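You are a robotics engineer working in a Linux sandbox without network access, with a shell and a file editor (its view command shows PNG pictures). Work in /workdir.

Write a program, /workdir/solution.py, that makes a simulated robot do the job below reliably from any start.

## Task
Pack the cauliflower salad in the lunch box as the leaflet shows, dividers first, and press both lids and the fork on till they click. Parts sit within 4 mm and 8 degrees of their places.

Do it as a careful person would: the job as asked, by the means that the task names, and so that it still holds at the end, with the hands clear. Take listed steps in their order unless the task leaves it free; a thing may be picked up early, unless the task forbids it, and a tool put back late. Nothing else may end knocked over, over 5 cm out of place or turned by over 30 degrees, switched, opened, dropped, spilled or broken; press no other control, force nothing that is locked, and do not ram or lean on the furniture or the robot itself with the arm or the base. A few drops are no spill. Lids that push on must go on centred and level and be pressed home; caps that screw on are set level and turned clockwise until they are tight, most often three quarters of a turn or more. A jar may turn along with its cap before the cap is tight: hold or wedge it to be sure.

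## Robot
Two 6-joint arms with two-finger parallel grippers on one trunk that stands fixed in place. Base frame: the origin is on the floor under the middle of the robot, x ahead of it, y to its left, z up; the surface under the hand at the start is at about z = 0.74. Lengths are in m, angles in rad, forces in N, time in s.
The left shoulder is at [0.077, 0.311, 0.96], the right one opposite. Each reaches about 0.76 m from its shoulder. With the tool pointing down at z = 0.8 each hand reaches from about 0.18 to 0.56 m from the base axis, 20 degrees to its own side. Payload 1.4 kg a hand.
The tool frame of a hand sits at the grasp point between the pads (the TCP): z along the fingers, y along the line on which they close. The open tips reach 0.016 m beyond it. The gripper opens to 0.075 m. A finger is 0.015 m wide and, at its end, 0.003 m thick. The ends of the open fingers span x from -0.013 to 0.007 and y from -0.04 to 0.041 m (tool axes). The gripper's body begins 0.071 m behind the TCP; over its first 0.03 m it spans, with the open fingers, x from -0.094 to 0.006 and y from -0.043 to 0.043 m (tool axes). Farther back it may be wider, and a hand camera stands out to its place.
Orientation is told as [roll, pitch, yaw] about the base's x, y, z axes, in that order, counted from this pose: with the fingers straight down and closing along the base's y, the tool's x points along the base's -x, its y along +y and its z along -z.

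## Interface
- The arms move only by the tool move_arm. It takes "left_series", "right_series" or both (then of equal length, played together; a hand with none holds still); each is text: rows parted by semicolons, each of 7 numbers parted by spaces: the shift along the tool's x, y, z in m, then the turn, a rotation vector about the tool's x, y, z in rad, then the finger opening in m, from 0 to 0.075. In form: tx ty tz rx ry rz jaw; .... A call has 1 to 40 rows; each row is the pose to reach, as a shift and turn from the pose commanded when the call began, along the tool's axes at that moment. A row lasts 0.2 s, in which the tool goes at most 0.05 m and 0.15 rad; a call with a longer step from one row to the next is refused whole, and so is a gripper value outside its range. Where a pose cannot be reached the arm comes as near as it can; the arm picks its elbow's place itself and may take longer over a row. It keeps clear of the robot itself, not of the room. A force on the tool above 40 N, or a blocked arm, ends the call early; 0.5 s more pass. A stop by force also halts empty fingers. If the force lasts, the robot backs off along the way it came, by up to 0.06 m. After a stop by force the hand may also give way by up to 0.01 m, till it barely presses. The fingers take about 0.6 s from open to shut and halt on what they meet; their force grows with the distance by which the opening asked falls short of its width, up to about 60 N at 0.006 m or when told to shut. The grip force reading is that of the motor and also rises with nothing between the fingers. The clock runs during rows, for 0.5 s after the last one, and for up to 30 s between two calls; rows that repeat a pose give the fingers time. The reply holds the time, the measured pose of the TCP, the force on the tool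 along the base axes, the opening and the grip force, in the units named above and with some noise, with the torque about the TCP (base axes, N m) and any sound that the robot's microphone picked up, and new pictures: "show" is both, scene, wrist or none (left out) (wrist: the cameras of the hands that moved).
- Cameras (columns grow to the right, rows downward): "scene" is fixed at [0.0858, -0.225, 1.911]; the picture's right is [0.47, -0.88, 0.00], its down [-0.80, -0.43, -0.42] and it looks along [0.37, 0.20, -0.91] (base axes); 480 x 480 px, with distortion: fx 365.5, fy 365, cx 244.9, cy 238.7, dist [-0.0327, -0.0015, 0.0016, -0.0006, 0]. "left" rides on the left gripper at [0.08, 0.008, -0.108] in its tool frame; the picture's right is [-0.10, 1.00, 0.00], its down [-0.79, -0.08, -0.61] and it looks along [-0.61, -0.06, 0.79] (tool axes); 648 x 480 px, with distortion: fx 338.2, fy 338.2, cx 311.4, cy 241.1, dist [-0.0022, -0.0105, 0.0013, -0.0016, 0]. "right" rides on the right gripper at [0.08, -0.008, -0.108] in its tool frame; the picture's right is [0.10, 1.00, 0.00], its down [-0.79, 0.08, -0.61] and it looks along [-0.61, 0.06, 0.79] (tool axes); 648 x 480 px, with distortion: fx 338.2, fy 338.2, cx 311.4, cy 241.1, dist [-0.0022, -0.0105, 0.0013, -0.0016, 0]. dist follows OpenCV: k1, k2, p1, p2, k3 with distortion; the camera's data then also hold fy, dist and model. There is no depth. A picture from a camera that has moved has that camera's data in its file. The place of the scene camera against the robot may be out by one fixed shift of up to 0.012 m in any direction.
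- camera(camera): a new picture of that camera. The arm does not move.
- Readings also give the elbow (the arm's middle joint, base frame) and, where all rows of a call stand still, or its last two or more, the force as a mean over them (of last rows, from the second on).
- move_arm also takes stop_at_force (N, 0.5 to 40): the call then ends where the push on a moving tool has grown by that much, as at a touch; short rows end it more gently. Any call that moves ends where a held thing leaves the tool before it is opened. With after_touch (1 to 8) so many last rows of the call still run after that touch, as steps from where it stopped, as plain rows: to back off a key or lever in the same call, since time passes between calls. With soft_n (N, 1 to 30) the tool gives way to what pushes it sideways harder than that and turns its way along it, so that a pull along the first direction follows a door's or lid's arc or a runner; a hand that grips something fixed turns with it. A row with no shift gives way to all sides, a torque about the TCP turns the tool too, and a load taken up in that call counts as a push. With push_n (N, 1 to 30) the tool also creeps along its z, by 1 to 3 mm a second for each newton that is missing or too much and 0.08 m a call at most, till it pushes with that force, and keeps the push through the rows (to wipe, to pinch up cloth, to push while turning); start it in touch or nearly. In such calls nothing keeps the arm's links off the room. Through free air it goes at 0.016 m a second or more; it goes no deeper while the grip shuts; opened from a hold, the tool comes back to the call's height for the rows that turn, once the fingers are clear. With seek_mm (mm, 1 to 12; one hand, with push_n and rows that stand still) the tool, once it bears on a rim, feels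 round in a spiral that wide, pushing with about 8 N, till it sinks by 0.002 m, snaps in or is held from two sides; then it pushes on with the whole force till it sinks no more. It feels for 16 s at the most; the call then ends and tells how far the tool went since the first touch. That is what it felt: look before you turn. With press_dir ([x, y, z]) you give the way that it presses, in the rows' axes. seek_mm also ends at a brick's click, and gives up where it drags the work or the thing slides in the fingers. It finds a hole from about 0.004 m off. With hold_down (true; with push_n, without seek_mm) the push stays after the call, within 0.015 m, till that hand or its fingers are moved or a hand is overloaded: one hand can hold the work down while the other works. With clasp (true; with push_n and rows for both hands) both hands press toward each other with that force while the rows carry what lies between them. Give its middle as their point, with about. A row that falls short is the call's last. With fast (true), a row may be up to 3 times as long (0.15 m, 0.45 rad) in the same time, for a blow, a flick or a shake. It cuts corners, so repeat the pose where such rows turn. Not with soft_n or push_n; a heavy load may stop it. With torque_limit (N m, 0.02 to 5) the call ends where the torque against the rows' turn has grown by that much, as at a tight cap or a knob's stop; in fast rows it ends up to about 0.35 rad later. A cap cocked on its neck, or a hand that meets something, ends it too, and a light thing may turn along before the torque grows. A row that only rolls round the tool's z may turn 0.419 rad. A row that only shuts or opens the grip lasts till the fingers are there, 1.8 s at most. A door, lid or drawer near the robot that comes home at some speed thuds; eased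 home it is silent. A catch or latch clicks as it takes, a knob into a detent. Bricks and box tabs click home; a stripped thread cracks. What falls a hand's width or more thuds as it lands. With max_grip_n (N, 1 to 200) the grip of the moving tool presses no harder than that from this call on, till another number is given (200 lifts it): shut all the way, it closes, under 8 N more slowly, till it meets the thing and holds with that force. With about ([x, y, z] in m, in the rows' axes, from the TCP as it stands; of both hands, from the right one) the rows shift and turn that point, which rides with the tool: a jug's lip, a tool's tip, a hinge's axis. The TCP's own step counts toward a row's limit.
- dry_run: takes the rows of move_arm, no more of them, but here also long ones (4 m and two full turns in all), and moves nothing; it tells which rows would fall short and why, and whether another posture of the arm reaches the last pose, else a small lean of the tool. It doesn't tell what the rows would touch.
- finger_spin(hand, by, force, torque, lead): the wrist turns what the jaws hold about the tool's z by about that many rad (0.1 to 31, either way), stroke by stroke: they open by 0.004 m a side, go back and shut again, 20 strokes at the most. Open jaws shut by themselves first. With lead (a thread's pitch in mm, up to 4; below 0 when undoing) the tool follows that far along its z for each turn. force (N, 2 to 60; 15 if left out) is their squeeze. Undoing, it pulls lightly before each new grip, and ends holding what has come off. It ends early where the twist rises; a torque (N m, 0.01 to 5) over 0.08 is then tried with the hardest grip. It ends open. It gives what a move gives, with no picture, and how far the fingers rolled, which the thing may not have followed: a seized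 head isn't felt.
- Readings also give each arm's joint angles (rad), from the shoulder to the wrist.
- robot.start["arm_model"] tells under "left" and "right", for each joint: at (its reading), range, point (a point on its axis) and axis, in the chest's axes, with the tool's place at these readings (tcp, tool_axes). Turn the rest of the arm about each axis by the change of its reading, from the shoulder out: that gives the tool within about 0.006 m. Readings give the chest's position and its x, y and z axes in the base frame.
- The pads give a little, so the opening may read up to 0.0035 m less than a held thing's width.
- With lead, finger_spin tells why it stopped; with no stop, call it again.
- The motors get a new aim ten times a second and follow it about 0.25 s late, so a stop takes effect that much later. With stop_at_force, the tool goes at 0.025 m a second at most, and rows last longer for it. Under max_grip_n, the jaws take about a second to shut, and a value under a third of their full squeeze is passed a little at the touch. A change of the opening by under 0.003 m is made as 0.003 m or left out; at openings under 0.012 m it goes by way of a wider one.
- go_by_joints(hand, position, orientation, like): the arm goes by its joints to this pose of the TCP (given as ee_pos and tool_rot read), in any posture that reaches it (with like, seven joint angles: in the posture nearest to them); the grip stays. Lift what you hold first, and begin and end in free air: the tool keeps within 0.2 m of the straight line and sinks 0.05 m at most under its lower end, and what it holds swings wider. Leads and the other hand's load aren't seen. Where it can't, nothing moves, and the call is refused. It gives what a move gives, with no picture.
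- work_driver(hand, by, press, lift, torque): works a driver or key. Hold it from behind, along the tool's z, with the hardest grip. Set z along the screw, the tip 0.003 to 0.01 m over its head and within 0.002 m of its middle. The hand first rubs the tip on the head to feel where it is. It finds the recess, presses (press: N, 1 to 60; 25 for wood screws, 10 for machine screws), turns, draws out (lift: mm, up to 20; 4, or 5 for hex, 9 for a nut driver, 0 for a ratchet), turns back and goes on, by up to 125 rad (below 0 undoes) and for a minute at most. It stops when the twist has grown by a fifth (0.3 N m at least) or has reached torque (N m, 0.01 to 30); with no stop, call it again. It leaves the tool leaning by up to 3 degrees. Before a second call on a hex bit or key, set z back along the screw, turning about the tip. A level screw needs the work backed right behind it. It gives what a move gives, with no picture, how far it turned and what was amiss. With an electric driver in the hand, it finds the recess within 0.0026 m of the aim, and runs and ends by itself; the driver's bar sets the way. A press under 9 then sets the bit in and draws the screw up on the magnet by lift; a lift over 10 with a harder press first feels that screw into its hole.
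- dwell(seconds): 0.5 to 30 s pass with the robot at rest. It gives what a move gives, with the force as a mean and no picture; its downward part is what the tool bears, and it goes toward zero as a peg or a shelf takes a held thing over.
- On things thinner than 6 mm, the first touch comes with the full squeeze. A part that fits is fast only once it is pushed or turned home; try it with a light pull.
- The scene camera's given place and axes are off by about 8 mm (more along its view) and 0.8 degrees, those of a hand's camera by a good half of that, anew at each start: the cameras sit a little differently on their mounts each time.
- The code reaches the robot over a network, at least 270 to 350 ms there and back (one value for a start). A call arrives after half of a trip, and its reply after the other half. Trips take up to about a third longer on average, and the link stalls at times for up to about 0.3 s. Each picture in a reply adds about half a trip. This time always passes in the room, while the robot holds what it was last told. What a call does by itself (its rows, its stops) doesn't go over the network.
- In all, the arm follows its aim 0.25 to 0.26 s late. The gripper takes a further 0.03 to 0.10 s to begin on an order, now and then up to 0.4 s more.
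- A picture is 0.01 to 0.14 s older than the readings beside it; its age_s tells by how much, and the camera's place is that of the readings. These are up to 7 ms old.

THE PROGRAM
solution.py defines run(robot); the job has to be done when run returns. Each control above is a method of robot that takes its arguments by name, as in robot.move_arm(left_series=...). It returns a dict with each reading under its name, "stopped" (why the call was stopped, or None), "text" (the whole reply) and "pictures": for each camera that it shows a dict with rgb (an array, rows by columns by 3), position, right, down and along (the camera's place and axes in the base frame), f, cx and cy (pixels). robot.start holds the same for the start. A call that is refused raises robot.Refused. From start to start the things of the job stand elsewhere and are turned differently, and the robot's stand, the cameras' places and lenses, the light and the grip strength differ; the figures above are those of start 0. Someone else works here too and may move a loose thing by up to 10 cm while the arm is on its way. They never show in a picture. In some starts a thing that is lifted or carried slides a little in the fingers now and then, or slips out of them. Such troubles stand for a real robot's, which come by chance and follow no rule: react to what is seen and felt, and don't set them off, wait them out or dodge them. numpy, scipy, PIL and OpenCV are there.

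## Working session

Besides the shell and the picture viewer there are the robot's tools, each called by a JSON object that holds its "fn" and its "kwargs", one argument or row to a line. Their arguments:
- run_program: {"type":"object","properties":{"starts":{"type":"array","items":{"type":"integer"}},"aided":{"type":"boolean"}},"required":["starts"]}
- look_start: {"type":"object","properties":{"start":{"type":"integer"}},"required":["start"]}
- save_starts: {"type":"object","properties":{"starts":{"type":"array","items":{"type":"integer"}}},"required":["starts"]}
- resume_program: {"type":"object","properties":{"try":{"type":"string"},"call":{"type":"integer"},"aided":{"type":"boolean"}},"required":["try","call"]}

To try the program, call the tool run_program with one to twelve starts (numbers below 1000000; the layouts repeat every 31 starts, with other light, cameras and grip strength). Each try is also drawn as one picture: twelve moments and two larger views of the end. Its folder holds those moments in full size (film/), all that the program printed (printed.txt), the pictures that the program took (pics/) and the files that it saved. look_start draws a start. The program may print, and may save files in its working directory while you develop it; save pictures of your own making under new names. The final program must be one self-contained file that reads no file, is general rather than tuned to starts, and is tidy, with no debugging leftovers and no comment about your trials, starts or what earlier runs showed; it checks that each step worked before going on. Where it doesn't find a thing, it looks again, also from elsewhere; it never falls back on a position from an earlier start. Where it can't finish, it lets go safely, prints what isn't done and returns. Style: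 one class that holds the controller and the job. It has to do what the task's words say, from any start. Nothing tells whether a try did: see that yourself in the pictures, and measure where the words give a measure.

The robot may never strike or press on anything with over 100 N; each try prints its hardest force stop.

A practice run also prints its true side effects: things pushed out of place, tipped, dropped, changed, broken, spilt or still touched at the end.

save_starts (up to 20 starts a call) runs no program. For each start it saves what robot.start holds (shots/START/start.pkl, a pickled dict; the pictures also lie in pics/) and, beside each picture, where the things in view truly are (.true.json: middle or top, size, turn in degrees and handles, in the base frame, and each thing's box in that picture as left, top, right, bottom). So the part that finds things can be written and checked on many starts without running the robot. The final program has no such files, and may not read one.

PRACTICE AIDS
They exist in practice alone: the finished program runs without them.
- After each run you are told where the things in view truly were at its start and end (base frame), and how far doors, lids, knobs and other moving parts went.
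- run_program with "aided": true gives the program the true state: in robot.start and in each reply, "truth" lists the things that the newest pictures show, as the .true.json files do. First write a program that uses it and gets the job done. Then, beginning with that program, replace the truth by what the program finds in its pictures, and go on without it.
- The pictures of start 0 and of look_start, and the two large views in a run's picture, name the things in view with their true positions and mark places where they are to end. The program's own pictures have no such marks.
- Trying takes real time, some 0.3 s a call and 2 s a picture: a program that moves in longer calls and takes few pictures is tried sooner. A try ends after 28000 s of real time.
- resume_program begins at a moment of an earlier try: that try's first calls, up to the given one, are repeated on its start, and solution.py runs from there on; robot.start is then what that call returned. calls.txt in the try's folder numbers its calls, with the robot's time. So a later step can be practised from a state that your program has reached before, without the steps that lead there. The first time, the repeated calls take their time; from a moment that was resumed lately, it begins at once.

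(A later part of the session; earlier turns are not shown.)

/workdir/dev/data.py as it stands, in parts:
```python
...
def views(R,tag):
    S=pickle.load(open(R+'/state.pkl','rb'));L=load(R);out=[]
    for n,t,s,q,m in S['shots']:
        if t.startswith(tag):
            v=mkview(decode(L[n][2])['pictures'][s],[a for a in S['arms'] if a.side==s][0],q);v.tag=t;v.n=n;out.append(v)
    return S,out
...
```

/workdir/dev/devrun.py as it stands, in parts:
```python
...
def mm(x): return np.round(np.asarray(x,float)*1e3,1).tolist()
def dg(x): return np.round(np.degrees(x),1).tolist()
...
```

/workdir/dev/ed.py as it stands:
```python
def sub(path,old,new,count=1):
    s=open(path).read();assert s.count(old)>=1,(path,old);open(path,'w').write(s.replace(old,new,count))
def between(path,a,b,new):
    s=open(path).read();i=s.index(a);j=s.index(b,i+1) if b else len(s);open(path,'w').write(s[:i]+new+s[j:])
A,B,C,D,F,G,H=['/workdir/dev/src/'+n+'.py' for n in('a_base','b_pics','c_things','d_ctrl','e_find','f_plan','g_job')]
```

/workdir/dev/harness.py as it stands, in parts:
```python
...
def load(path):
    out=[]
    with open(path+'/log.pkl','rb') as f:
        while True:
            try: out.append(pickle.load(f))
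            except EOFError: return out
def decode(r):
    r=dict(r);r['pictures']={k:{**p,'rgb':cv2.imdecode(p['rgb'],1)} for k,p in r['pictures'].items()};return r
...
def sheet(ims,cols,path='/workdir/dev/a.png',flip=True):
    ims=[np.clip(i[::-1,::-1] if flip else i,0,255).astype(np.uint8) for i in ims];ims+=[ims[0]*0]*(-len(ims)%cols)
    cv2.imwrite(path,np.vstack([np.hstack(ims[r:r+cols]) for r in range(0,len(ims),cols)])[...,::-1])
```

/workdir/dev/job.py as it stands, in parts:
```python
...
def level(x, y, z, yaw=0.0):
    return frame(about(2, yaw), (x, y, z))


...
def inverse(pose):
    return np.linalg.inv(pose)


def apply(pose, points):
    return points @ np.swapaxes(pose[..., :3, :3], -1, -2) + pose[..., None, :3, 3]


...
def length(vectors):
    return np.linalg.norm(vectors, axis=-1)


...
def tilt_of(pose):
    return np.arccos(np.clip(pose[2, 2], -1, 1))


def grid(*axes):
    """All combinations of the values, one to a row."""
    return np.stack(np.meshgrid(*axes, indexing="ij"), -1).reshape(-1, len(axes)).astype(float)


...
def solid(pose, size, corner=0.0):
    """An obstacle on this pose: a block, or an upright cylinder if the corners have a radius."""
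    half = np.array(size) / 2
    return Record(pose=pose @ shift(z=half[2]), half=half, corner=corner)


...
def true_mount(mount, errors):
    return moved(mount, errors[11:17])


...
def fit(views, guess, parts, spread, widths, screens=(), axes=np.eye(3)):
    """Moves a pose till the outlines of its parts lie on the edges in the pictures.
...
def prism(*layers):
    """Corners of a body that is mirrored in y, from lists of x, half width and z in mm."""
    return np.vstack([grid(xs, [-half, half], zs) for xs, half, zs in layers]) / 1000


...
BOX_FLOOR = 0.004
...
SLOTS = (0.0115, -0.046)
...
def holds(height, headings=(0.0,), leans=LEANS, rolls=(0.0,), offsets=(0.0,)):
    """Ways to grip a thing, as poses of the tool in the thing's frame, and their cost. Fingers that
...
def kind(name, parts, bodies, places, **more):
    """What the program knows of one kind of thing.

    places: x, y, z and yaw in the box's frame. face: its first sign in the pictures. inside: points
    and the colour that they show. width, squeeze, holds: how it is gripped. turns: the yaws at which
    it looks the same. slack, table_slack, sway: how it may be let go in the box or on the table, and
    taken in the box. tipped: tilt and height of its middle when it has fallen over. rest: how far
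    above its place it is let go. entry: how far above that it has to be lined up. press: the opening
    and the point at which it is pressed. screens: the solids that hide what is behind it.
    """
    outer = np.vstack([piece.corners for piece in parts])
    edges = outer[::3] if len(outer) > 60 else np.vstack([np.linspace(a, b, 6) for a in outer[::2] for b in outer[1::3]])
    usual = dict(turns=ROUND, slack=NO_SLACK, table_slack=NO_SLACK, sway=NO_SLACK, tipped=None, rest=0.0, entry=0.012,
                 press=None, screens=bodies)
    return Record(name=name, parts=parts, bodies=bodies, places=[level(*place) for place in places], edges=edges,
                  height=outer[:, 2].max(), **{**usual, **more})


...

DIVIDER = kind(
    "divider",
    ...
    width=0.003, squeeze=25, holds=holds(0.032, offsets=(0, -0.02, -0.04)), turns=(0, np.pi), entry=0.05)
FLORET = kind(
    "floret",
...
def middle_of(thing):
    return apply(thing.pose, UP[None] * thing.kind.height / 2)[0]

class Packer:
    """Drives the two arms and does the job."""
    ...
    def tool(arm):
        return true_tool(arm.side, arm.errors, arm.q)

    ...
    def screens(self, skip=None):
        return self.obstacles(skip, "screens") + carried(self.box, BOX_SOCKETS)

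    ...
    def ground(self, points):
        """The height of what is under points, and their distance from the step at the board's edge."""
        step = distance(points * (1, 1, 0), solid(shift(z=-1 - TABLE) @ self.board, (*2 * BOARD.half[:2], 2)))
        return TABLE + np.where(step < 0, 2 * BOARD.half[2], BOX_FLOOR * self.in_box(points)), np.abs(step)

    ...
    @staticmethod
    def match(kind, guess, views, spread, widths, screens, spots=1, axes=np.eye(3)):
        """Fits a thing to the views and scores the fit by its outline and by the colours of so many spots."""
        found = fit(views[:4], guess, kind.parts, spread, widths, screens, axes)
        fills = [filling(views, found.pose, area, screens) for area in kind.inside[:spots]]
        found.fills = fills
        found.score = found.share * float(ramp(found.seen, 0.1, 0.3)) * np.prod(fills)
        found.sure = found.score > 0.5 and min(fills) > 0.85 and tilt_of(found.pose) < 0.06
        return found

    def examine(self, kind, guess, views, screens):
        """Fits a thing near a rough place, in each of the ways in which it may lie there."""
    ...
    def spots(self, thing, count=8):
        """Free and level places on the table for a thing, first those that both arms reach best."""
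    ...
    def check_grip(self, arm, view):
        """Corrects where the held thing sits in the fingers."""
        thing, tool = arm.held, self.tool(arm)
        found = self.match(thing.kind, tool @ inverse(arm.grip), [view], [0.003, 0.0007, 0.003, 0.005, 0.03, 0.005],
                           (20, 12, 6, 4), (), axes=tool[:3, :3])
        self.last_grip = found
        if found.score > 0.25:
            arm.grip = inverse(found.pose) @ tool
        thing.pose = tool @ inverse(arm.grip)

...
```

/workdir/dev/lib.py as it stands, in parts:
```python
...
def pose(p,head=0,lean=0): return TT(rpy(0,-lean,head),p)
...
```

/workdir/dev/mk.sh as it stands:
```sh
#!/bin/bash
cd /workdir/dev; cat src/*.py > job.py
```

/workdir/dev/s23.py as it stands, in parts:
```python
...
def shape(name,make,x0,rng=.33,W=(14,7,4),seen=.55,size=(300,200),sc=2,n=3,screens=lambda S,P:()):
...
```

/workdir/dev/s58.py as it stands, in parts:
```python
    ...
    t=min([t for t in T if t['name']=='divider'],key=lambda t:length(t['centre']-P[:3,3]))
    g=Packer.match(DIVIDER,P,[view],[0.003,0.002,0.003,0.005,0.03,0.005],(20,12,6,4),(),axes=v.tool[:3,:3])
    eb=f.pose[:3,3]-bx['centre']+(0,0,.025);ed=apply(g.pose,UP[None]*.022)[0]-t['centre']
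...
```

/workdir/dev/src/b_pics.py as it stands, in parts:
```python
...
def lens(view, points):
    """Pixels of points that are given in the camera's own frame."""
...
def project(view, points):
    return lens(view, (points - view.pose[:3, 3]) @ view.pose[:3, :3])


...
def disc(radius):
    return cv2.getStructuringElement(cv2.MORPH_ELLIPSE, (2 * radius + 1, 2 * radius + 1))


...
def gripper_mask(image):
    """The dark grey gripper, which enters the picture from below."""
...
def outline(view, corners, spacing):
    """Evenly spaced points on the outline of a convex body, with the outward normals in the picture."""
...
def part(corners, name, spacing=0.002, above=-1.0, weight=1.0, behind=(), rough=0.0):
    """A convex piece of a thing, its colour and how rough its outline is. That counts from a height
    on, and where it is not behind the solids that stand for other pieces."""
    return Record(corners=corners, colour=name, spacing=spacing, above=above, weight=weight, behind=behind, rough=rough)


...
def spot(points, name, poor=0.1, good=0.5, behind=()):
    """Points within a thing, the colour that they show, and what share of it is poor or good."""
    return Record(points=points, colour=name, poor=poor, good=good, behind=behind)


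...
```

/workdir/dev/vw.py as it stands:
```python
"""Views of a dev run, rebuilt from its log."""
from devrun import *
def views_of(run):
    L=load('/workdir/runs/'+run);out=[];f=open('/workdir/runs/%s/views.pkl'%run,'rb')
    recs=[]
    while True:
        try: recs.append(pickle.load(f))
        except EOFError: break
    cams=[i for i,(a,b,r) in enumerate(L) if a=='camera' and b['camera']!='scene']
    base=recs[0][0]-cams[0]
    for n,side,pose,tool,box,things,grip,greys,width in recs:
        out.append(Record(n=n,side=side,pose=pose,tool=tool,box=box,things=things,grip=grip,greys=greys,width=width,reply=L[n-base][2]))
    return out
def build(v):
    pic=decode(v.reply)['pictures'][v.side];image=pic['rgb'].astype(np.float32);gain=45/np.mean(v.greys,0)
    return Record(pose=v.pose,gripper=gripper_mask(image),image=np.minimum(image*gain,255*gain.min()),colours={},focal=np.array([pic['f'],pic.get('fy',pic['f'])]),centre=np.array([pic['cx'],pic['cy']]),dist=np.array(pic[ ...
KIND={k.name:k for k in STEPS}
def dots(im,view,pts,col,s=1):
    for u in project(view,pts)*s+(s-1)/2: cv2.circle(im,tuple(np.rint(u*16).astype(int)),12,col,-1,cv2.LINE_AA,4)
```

```bash
cd /workdir && cat > dev/s59.py <<'E'
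from vw import *
ims=[]
for run,ns in (('024_start31',(74,85,112)),('024_start32',(81,91,198)),('024_start33',(74,86,156)),('024_start34',(77,87,193)),('013_start40',(113,))):
  for v in views_of(run):
    if v.n not in ns: continue
    view=build(v);D=[t for t in v.things if t[0]=='divider'];P=min(D,key=lambda t:length((t[1][:3,3]-v.tool[:3,3])[:2]))[1]
    if (P[:3,0]@v.tool[:3,0])>0: P=P@level(0,0,0,np.pi)
    s=5;im=cv2.resize(np.clip(view.image*1.0,0,255).astype(np.uint8),None,fx=s,fy=s,interpolation=cv2.INTER_CUBIC)
    dots(im,view,apply(P,prism(([-75.5,75.5],2.5,[44,0]))),(255,0,0),s);dots(im,view,apply(P,prism(([-77.5,77.5],2.5,[42,2]))),(0,0,255),s)
    col=[]
    for x,z in ((.0755,.044),(-.0765,.043),(-.0775,.002)):
        u,w=(project(view,apply(P,np.array([[x,0,z]])))[0]*s).astype(int)
        w=min(max(w,100),480*s-100);col.append(im[w-100:w+100,u-50:u+50][::-1,::-1])
    ims.append(np.vstack(col))
sheet(ims,13,flip=False)
E
OMP_NUM_THREADS=1 python dev/s59.py
```

```text
(no output)
```

View /workdir/dev/a.png

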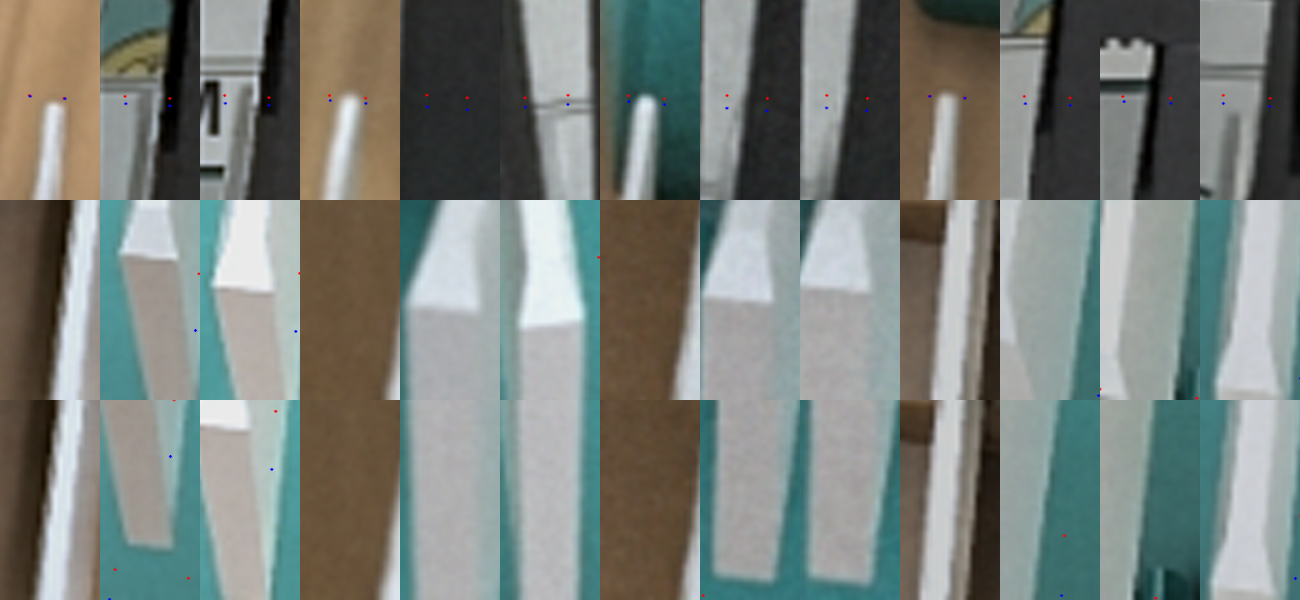

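```bash
cd /workdir/dev && cat > e_.py <<'E'
from ed import *
between(C,'DIVIDER = kind(','FLORET = kind(','''PLATE = prism(([-77.5, 77.5], 1.5, [2, 42]), ([-75.5, 75.5], 0.9, [0, 44]))
PLATE_BODY = solid(np.eye(4), (0.155, 0.003, 0.044))

DIVIDER = kind(
    "divider",
    [part(PLATE, "white", 0.004, above=0.016, weight=0.4)],
    [PLATE_BODY], [(0, y, BOX_FLOOR) for y in SLOTS],
    held_parts=[part(PLATE, "white", 0.004, weight=0.4)] +
               [part(prism(([x], 0.8, [z])), "white", 0.0008, behind=[PLATE_BODY]) for x, z in grid((-77.5, 77.5), (2, 42))],
    face=face("white", 0.042, 0.14, 0.004), inside=[spot(prism((range(-70, 71, 10), 0, [25, 35])), "white")],
    width=0.003, squeeze=60, holds=holds(0.032, offsets=(-0.014, -0.028, -0.042)), turns=(0, np.pi), entry=0.05)
''')
sub(C,'press=None, screens=bodies)','press=None, screens=bodies, held_parts=parts)')
sub(C,'''screens: the solids that hide what is behind it.
''','''screens: the solids that hide what is behind it.
    held_parts: what shows of it in the fingers.
''')
sub(F,'''def match(kind, guess, views, spread, widths, screens, spots=1, axes=np.eye(3)):
        """Fits a thing to the views and scores the fit by its outline and by the colours of so many spots."""
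        found = fit(views[:4], guess, kind.parts, spread, widths, screens, axes)''','''def match(kind, guess, views, spread, widths, screens, spots=1, hand=None):
        """Fits a thing to the views and scores the fit by its outline and by the colours of so many
        spots. For a thing in the hand, the spread is given in the axes of that tool pose."""
        parts, axes = (kind.parts, np.eye(3)) if hand is None else (kind.held_parts, hand[:3, :3])
        found = fit(views[:4], guess, parts, spread, widths, screens, axes)''')
sub(G,'axes=tool[:3, :3])','hand=tool)')
E
python e_.py && ./mk.sh && cd .. && sed -i 's/axes=v.tool\[:3,:3\])/hand=v.tool)/; s/(20,12,6,4),(),/(20,12,6,4),carried(f.pose,BOX_WALLS),/' dev/s58.py && OMP_NUM_THREADS=1 python dev/s58.py | cut -c1-200
```

```text
024_start31 85 right box e [-0.5, -0.3, -0.3] div e [-2.9, -0.4, -0.7] rel [-2.4, -0.1, -0.4] moved [0.5, 0.0, -0.9] sd [1.4, 0.3, 2.5] sc0.65 tilt 0.5 0
024_start31 91 right box e [-0.3, -0.1, -0.3] div e [0.3, -0.7, 0.8] rel [0.6, -0.6, 1.1] moved [1.6, 0.2, -0.7] sd [0.4, 0.2, 2.7] sc0.87 tilt 0.8 1
024_start31 112 right box e [0.3, -0.8, -0.0] div e [0.2, -0.7, -1.4] rel [-0.1, 0.1, -1.4] moved [1.1, -0.0, -0.2] sd [1.1, 0.2, 2.7] sc0.85 tilt 0.6 1
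024_start31 116 right box e [-0.6, -1.1, -0.1] div e [-0.4, -0.5, -1.7] rel [0.2, 0.6, -1.6] moved [0.7, 0.1, -0.3] sd [1.1, 0.2, 2.6] sc0.89 tilt 0.7 1
024_start31 118 right box e [-0.5, -1.2, 0.0] div e [-0.5, -0.5, -1.9] rel [-0.0, 0.7, -2.0] moved [0.6, 0.1, -0.4] sd [1.1, 0.2, 2.7] sc0.90 tilt 0.8 1
024_start32 91 right box e [-0.2, 0.2, -0.4] div e [-1.8, -0.1, -0.0] rel [-1.6, -0.3, 0.4] moved [0.4, -0.1, 0.6] sd [1.4, 0.3, 1.9] sc0.92 tilt 0.2 0
024_start32 96 right box e [-0.3, 0.2, -0.7] div e [-1.7, -0.4, -0.1] rel [-1.4, -0.6, 0.6] moved [0.4, 0.0, 0.7] sd [1.4, 0.3, 1.9] sc0.92 tilt 0.3 1
024_start32 100 right box e [0.9, 0.4, 0.4] div e [-1.2, 0.3, 0.9] rel [-2.1, -0.1, 0.6] moved [0.5, 0.0, 0.3] sd [1.4, 0.3, 1.9] sc0.93 tilt 0.5 1
024_start32 106 right box e [0.6, 0.8, -0.2] div e [-0.7, -0.2, 0.5] rel [-1.3, -1.0, 0.7] moved [0.7, 0.1, 0.6] sd [1.4, 0.3, 1.8] sc0.93 tilt 1.1 2
024_start32 109 right box e [-0.0, 0.9, 0.1] div e [-0.8, 0.0, 0.0] rel [-0.8, -0.9, -0.0] moved [0.7, 0.1, 0.6] sd [1.4, 0.3, 1.8] sc0.93 tilt 0.9 1
024_start32 143 right box e [-0.1, 0.6, -0.8] div e [-1.0, 0.1, -0.0] rel [-0.9, -0.5, 0.8] moved [-0.9, -0.0, 1.0] sd [1.4, 0.3, 1.9] sc0.92 tilt 0.4 1
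024_start32 149 right box e [-0.4, 0.2, -1.1] div e [-1.3, -0.8, -0.8] rel [-1.0, -1.0, 0.3] moved [-0.4, -0.1, 1.2] sd [1.4, 0.3, 1.8] sc0.93 tilt 0.6 0
024_start32 154 right box e [1.9, 0.6, 0.5] div e [-0.6, 0.3, -0.6] rel [-2.6, -0.4, -1.1] moved [0.2, -0.1, -0.6] sd [1.5, 0.3, 2.0] sc0.91 tilt 1.5 4
024_start32 160 right box e [-0.5, 1.2, 0.2] div e [-2.3, 0.2, -1.7] rel [-1.8, -1.0, -2.0] moved [0.7, 0.2, 0.7] sd [1.5, 0.3, 2.0] sc0.95 tilt 0.9 3
024_start32 162 right box e [0.6, 0.2, -0.3] div e [-1.3, 0.4, -1.1] rel [-1.9, 0.2, -0.8] moved [0.7, 0.2, 0.7] sd [1.5, 0.3, 2.0] sc0.93 tilt 0.4 2
024_start32 164 right box e [0.5, 0.3, -0.7] div e [-1.5, 0.3, -2.0] rel [-2.0, -0.0, -1.3] moved [0.7, 0.2, 0.7] sd [1.5, 0.3, 2.0] sc0.93 tilt 0.6 3
024_start32 198 left box e [0.5, 0.6, -0.3] div e [-0.7, 0.8, 1.8] rel [-1.2, 0.2, 2.1] moved [0.2, -0.2, -0.4] sd [1.6, 0.3, 2.6] sc0.83 tilt 0.2 0
024_start32 204 left box e [0.7, 0.7, -0.5] div e [-0.1, 0.1, 1.8] rel [-0.7, -0.6, 2.3] moved [0.8, -0.2, -0.3] sd [1.6, 0.3, 2.6] sc0.89 tilt 0.8 1
024_start32 206 left box e [0.5, 0.7, -0.7] div e [-0.6, 0.2, 1.5] rel [-1.1, -0.5, 2.2] moved [0.8, -0.2, -0.2] sd [1.6, 0.3, 2.6] sc0.87 tilt 0.5 1
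024_start32 226 right box e [-0.1, -0.5, -0.9] div e [-2.3, -0.6, 3.6] rel [-2.2, -0.0, 4.5] moved [-0.3, -0.3, -1.6] sd [1.5, 0.3, 2.2] sc0.92 tilt 0.8 1
024_start32 229 right box e [-0.8, -0.7, -0.6] div e [-1.5, -0.9, 2.2] rel [-0.6, -0.2, 2.9] moved [0.6, 0.1, -0.3] sd [1.5, 0.3, 2.2] sc0.95 tilt 0.9 1
024_start33 86 right box e [-0.1, 1.0, 0.1] div e [-0.4, 1.1, 0.2] rel [-0.3, 0.1, 0.1] moved [1.6, 0.0, 0.5] sd [0.7, 0.2, 2.1] sc0.92 tilt 0.4 1
024_start33 90 right box e [-1.1, 0.7, -0.6] div e [-0.9, 0.5, -0.1] rel [0.2, -0.2, 0.5] moved [2.0, -0.1, 0.6] sd [0.7, 0.2, 2.1] sc0.93 tilt 0.2 0
024_start33 93 right box e [-0.9, 0.5, -0.5] div e [-0.3, 0.4, -0.6] rel [0.6, -0.1, -0.1] moved [2.0, -0.1, 0.6] sd [0.7, 0.2, 2.1] sc0.93 tilt 0.2 0
024_start33 97 right box e [-0.5, 1.2, 0.2] div e [-0.5, 1.1, -0.1] rel [-0.0, -0.2, -0.3] moved [2.5, -0.0, 0.4] sd [0.7, 0.2, 2.1] sc0.93 tilt 0.8 1
024_start33 100 right box e [-1.0, 0.6, -0.8] div e [-0.3, 0.3, -1.3] rel [0.7, -0.3, -0.5] moved [2.7, -0.0, 0.6] sd [0.7, 0.2, 2.1] sc0.93 tilt 0.9 1
024_start33 104 right box e [-0.9, 0.9, -0.6] div e [-0.8, 0.6, -0.6] rel [0.1, -0.3, 0.0] moved [2.7, -0.0, 0.6] sd [0.7, 0.2, 2.1] sc0.93 tilt 0.8 1
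024_start33 156 right box e [0.2, 1.0, -0.4] div e [-0.2, 0.9, -0.6] rel [-0.4, -0.1, -0.2] moved [1.4, 0.2, 0.8] sd [0.7, 0.2, 2.1] sc0.91 tilt 0.2 0
024_start33 160 right box e [-2.1, 1.5, 0.5] div e [-0.4, 0.6, -1.5] rel [1.7, -0.9, -2.0] moved [1.9, -0.1, 0.4] sd [0.6, 0.2, 2.0] sc0.93 tilt 0.7 1
024_start33 165 right box e [0.2, 0.8, -0.2] div e [0.4, 0.6, -0.3] rel [0.3, -0.2, -0.1] moved [1.9, -0.1, 0.5] sd [0.6, 0.2, 2.0] sc0.93 tilt 0.4 0
024_start33 168 right box e [-1.2, 0.5, -0.8] div e [-0.4, 0.6, -1.6] rel [0.7, 0.1, -0.7] moved [1.9, -0.1, 0.5] sd [0.7, 0.2, 2.0] sc0.93 tilt 1.0 1
013_start40 113 right box e [0.1, 0.5, -0.4] div e [-0.4, -0.7, 1.8] rel [-0.5, -1.2, 2.2] moved [-0.1, 0.1, -0.5] sd [1.6, 0.2, 2.8] sc0.78 tilt 0.2 1
```

```bash
cd /workdir && grep -n -i -A7 "cucumber" runs/024_start31/printed.txt | sed -n 8,75p | cut -c1-190
```

```text
9-97   confirm divider 1 sc0.99 seen0.74 d [-1.3, -0.7, -0.1] est[-1.3, -0.9, -0.1] t0 TRUE[1.0, -0.4, 0.3] t0
--
182:603 STUDY cucumber chunk [0.666 0.282]
183-610 SURVEY
184:629   missing [] unsure ['cucumber chunk']
185-629   studied [0.0, 0.0] e[2.1, -1.0, -0.1] t22/22
186:629 STUDY cucumber chunk [0.669 0.283]
187-636 SURVEY
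188:655   missing [] unsure ['cucumber chunk']
189-655   studied [0.0, 0.0] e[5.5, 0.1, -1.7] t22/22
190:655 STUDY cucumber chunk [0.668 0.283]
191-662 SURVEY
192:681   missing [] unsure ['cucumber chunk']
193-681   studied [0.0, 0.0] e[4.6, -0.0, -1.2] t22/22
194:681 STUDY cucumber chunk [0.667 0.282]
195-688 SURVEY
196:707   missing [] unsure ['cucumber chunk', 'cucumber chunk']
197-707   studied [0.0, 0.0] e[3.8, -0.4, -0.8] t23/22
198:707 STUDY cucumber chunk [0.668 0.283]
199-714 SURVEY
200:733   missing [] unsure ['cucumber chunk']
201-733   studied [0.04, 0.11] e[4.5, 0.3, -1.5] t22/22
202:733 STUDY cucumber chunk [0.668 0.283]
203-740 SURVEY
204:759   missing [] unsure ['cucumber chunk']
205-759   studied [0.0, 0.0] e[4.8, -0.1, -1.7] t23/22
206:759 STUDY cucumber chunk [0.667 0.283]
207-766 SURVEY
208:785   missing [] unsure ['cucumber chunk']
209-785   studied [0.0, 0.0] e[3.8, 0.0, -0.7] t22/22
210:785 STUDY cucumber chunk [0.67  0.283]
211-792 SURVEY
212:811   missing [] unsure ['cucumber chunk']
213-811   studied [0.0, 0.0] e[6.0, 0.0, -2.1] t21/22
214:811 STUDY cucumber chunk [0.668 0.283]
215-818 SURVEY
216:837   missing [] unsure ['cucumber chunk']
217-837   studied [0.0, 0.0] e[4.2, -0.2, -1.2] t22/22
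218:837 STUDY cucumber chunk [0.669 0.283]
219-844 SURVEY
220:863   missing [] unsure ['cucumber chunk', 'cucumber chunk']
221-863   studied [0.0, 0.0] e[5.3, -0.1, -1.9] t22/22
222:863 STUDY cucumber chunk [0.668 0.283]
223-870 SURVEY
224:889   missing [] unsure ['cucumber chunk']
225-889   studied [0.03, 0.1] e[5.0, -0.1, -1.3] t22/22
226:889 STUDY cucumber chunk [0.669 0.283]
227-896 SURVEY
228:915   missing [] unsure ['cucumber chunk', 'cucumber chunk']
229-915   studied [0.0, 0.0] e[5.4, 0.1, -1.7] t22/22
230:915 STUDY cucumber chunk [0.671 0.283]
231-922 SURVEY
232:941   missing [] unsure ['cucumber chunk', 'cucumber chunk']
233-941   studied [0.0, 0.0] e[7.7, -0.0, -3.4] t22/22
234:941 STUDY cucumber chunk [0.668 0.283]
235-948 SURVEY
236:967   missing [] unsure ['cucumber chunk']
237-967   studied [0.1, 0.0] e[5.1, -0.2, -1.8] t23/22
238:967 STUDY cucumber chunk [0.669 0.283]
239-974 SURVEY
240:993   missing [] unsure ['cucumber chunk']
241-993   studied [0.0, 0.0] e[5.9, 0.1, -2.3] t22/22
242:993 STUDY cucumber chunk [0.667 0.283]
243-1000 SURVEY
244:1019   missing [] unsure ['cucumber chunk']
245-1019   studied [0.0, 0.0] e[3.8, 0.0, -0.7] t22/22
246:1019 STUDY cucumber chunk [0.668 0.283]
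247-1026 SURVEY
```

```bash
cd /workdir && cat > dev/s60.py <<'E'
from vw import *
run='024_start31'
cks=sorted(int(s.split('ck')[-1][:-4]) for s in glob.glob('/workdir/runs/%s/ck*.pkl'%run));print(cks)
class R: start=None;Refused=KeyError
p=Packer.__new__(Packer);p.__dict__.update(pickle.load(open('/workdir/runs/%s/ck%d.pkl'%(run,cks[-1]),'rb')))
for t in p.things: t.kind=KIND[t.kind.name]
V=[v for v in views_of(run) if 603<v.n<=610];views=[build(v) for v in V]
thing=[t for t in p.things if t.kind is CUCUMBER and t.pose[0,3]>.65][0]
ims=[]
f=p.match(CUCUMBER,thing.pose,views,[.006,.006,.004,.1,.1,.001],(16,10,7,6),p.screens(thing),2);print(f.share,f.seen,f.fills,f.score,mm(apply(f.pose,UP[None]*.012)))
print([t for t in V[0].reply['truth'] if 'cucu' in t['name']])
g=p.examine(CUCUMBER,level(*middle_of(thing)[:2],TABLE),views,p.screens(thing))
for x in p.last_finds: print(x.share,x.seen,x.fills,mm(x.pose[:3,3]),dg(tilt_of(x.pose)))
print(p.ground(middle_of(thing)))
for view in views:
    s=3;im=cv2.resize(np.clip(view.image,0,255).astype(np.uint8),None,fx=s,fy=s,interpolation=cv2.INTER_CUBIC)
    for P,c in ((f.pose,(255,0,0)),(p.last_finds[-1].pose,(0,0,255))):
      for piece in CUCUMBER.parts: dots(im,view,outline(view,apply(P,piece.corners),.004)[0],c,s)
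    u,w=(project(view,middle_of(thing)[None])[0]*s).astype(int);ims.append(im[w-200:w+200,u-200:u+200])
sheet(ims,3)
E
OMP_NUM_THREADS=1 python dev/s60.py
```

```text
[72, 97, 124, 143, 173, 206, 265, 291, 328, 366, 397, 438, 461, 494, 512, 530, 572, 603]
0.5941289736900801 1.0 [0.8629351854324341, 1.0] 0.5126947960820311 [[668.4, 283.7, 760.2]]
[{'name': 'cucumber chunk', 'centre': [0.639, 0.374, 0.752], 'size': [0.042, 0.042, 0.024], 'yaw': -89.0, 'tilt': 0, 'foot_top_z': [0.74, 0.764]}, {'name': 'cucumber chunk', 'centre': [0.668, 0.283, 0.759], 'size': [0.042, 0.042, 0.024], 'yaw': -31.0, 'tilt': 22, 'foot_top_z': [0.737, 0.781]}, {'name': 'cucumber chunk', 'centre': [0.624, 0.131, 0.76], 'size': [0.042, 0.042, 0.024], 'yaw': -28.0, 'tilt': 0, 'foot_top_z': [0.748, 0.772]}]
0.3633402543102237 0.8580246913580247 [0.6439327597618103, 1.0] [669.1, 283.5, 741.4] 0.0
0.38698761095710127 0.8611111111111112 [0.6006327867507935, 1.0] [669.7, 282.0, 741.1] 7.8
0.34030670955263337 0.7160493827160493 [0.5164143443107605, 1.0] [649.8, 283.8, 758.1] 96.9
0.21988130265172817 0.7932098765432098 [0.46017926931381226, 1.0] [656.0, 272.8, 759.7] 92.4
0.2261219909925501 0.7314814814814815 [0.12046748399734497, 0.7233362793922424] [666.3, 269.9, 759.1] 92.6
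0.3374363292347301 0.7808641975308642 [0.14295636117458344, 0.5617240071296692] [678.9, 273.6, 760.9] 88.3
0.3593178543390012 0.7870370370370371 [0.22051586210727692, 0.8736410737037659] [683.6, 283.1, 760.2] 85.7
0.281273686237415 0.7376543209876543 [0.11812814325094223, 1.0] [674.1, 293.4, 760.6] 95.3
0.31699085235595703 0.7160493827160493 [0.3907327353954315, 0.9871960282325745] [670.2, 295.9, 757.7] 97.3
0.3234030751503661 0.7376543209876543 [0.690205454826355, 0.8211275339126587] [655.1, 295.5, 758.2] 95.1
(np.float64(0.74), np.float64(0.003328563468537868))
```

View /workdir/dev/a.png

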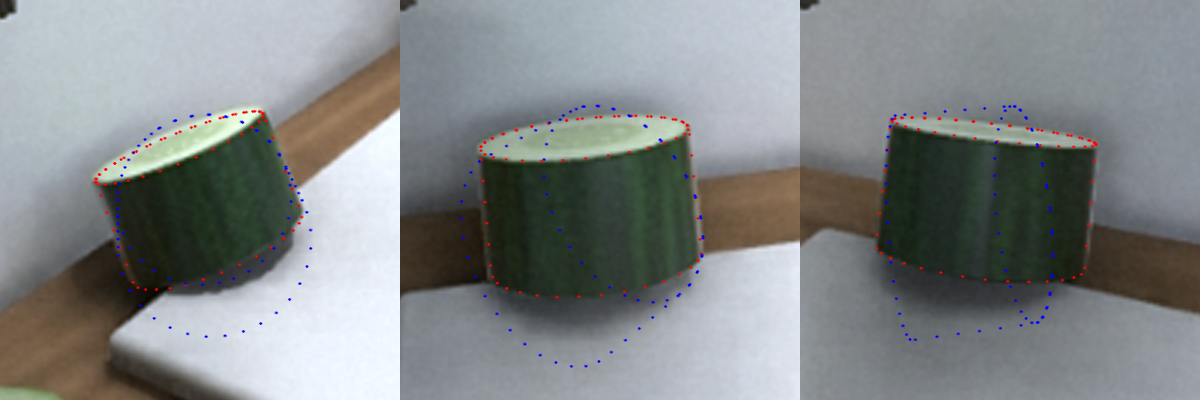

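```bash
cd /workdir && cat > dev/s61.py <<'E'
from vw import *
ims=[]
for run in ('024_start31','024_start32','024_start33','024_start34'):
    A=[]
    for v in views_of(run):
        im=decode(v.reply)['pictures'][v.side]['rgb'].astype(np.float32);m=gripper_mask(im);A.append((m.mean(),v.n,v.side,im.astype(np.uint8),m.astype(np.uint8)))
    A.sort(key=lambda a:a[0]);print(run,len(A),[(round(float(a[0]),3),a[1]) for a in A[:6]+A[len(A)//2:][:1]+A[-4:]])
    for a in A[:2]+A[-1:]:
        im=a[3].copy();im[cv2.morphologyEx(a[4],cv2.MORPH_GRADIENT,disc(1))>0]=(255,0,0);ims.append(cv2.resize(im,None,fx=.6,fy=.6,interpolation=cv2.INTER_AREA))
sheet(ims,3)
E
OMP_NUM_THREADS=1 python dev/s61.py
```

```text
024_start31 466 [(0.001, 285), (0.002, 53), (0.003, 1182), (0.003, 1156), (0.003, 51), (0.003, 844), (0.196, 1058), (0.272, 552), (0.278, 331), (0.323, 378), (0.332, 368)]
024_start32 216 [(0.165, 919), (0.171, 301), (0.171, 323), (0.171, 325), (0.171, 976), (0.172, 289), (0.225, 666), (0.397, 736), (0.418, 654), (0.42, 688), (0.443, 693)]
024_start33 138 [(0.161, 256), (0.161, 356), (0.163, 210), (0.163, 248), (0.163, 348), (0.164, 320), (0.214, 43), (0.288, 9), (0.295, 13), (0.339, 143), (0.343, 74)]
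024_start34 172 [(0.174, 468), (0.191, 368), (0.191, 248), (0.192, 258), (0.192, 440), (0.193, 524), (0.245, 27), (0.404, 151), (0.486, 124), (0.489, 134), (0.515, 182)]
```

View /workdir/dev/a.png

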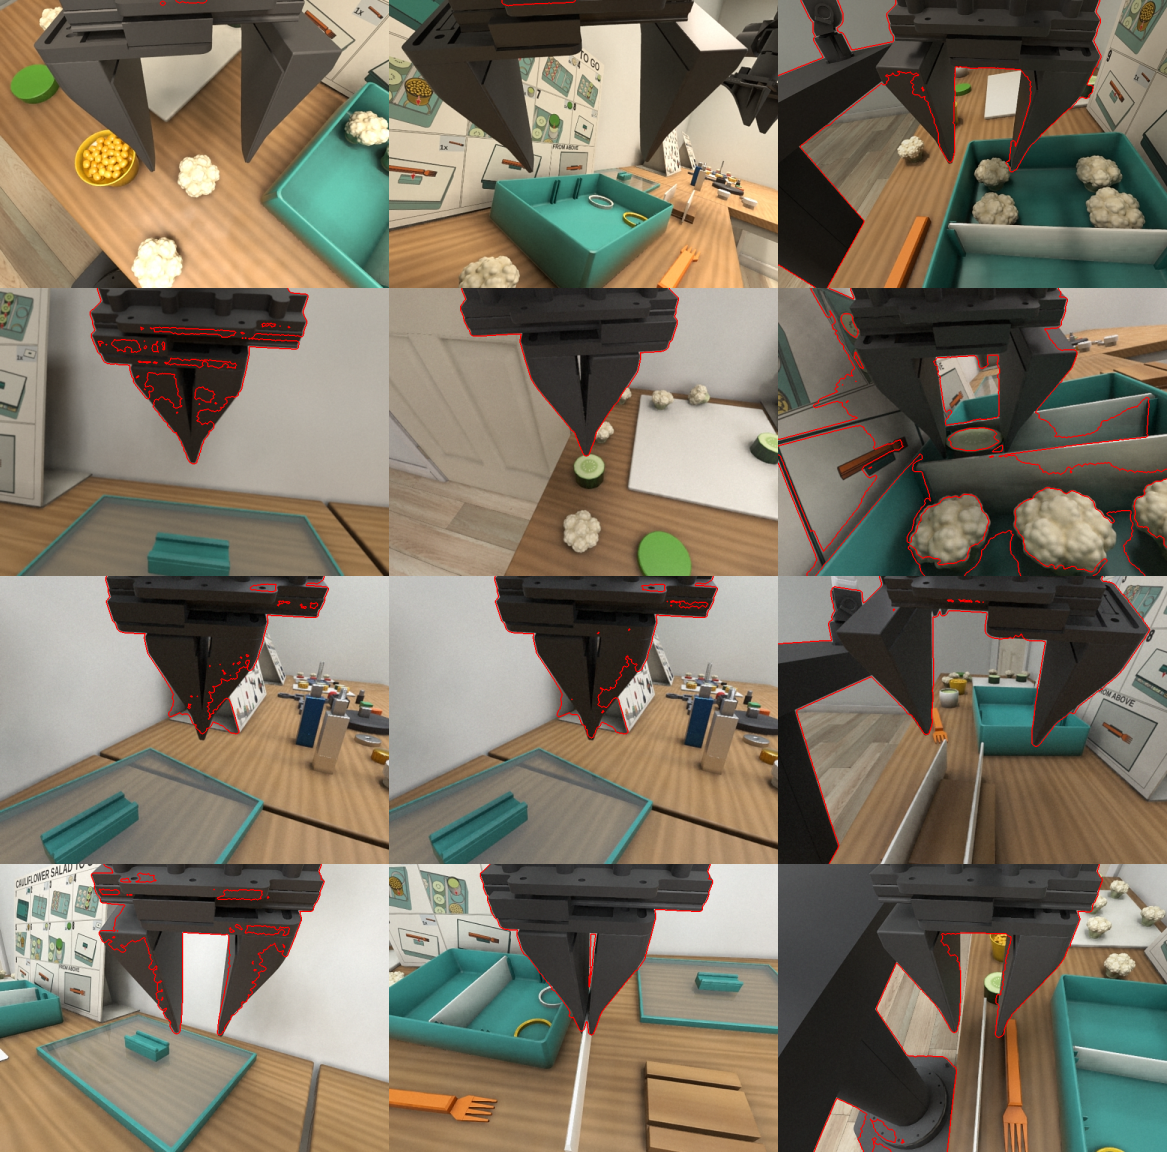

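```bash
cd /workdir && cat > dev/s62.py <<'E'
from vw import *
def finger(jaw):
    z=np.array([16,3,-10,-19,-31,-49.])
    back = np.interp(-z, [-16, 7, 27, 37, 49], [-5, -26, -43, -58, -90])
    thick = np.interp(-z, [-16, 10, 19, 31, 50], [3, 7.5, 11, 16, 25])
    half=500*jaw
    return np.stack([np.c_[x, half + y, z] for x in (0 * z + 7, back) for y in (0 * z, thick)],1)/1000
ims=[]
for run,ns in (('024_start31',(285,368,85)),('024_start34',(468,182,248))):
    p=pickle.load(open(sorted(glob.glob('/workdir/runs/%s/ck*.pkl'%run))[0],'rb'))
    for v in views_of(run):
        if v.n not in ns: continue
        view=build(v);arm=[a for a in p['arms'] if a.side==v.side][0];M=inverse(true_mount(arm.mount,arm.errors))
        im=np.clip(view.image*1.6,0,255).astype(np.uint8).copy();mask=np.zeros(im.shape[:2],np.uint8)
        F=finger(v.width)
        for s in (1,-1):
            for a,b in zip(F,F[1:]):
                px=lens(view,apply(M,np.vstack([a,b])*(1,s,1)));cv2.fillConvexPoly(mask,cv2.convexHull(np.int32(np.rint(px))),1)
        im[cv2.morphologyEx(mask,cv2.MORPH_GRADIENT,np.ones((2,2),np.uint8))>0]=(255,0,0)
        mask*=0;px=lens(view,apply(M,grid([-94,6],[-43,43],[-56,-86])/1000));cv2.fillConvexPoly(mask,cv2.convexHull(np.int32(np.rint(px))),1)
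        im[cv2.morphologyEx(mask,cv2.MORPH_GRADIENT,np.ones((2,2),np.uint8))>0]=(0,255,0)
        ims.append(im);print(run,v.n,v.side,v.width)
sheet(ims,2)
E
OMP_NUM_THREADS=1 python dev/s62.py
```

```text
024_start31 85 right 0.0025
024_start31 285 left 0.0608
024_start31 368 right 0.0432
024_start34 182 right 0.0277
024_start34 248 right 0.0023
024_start34 468 right 0.0273
```

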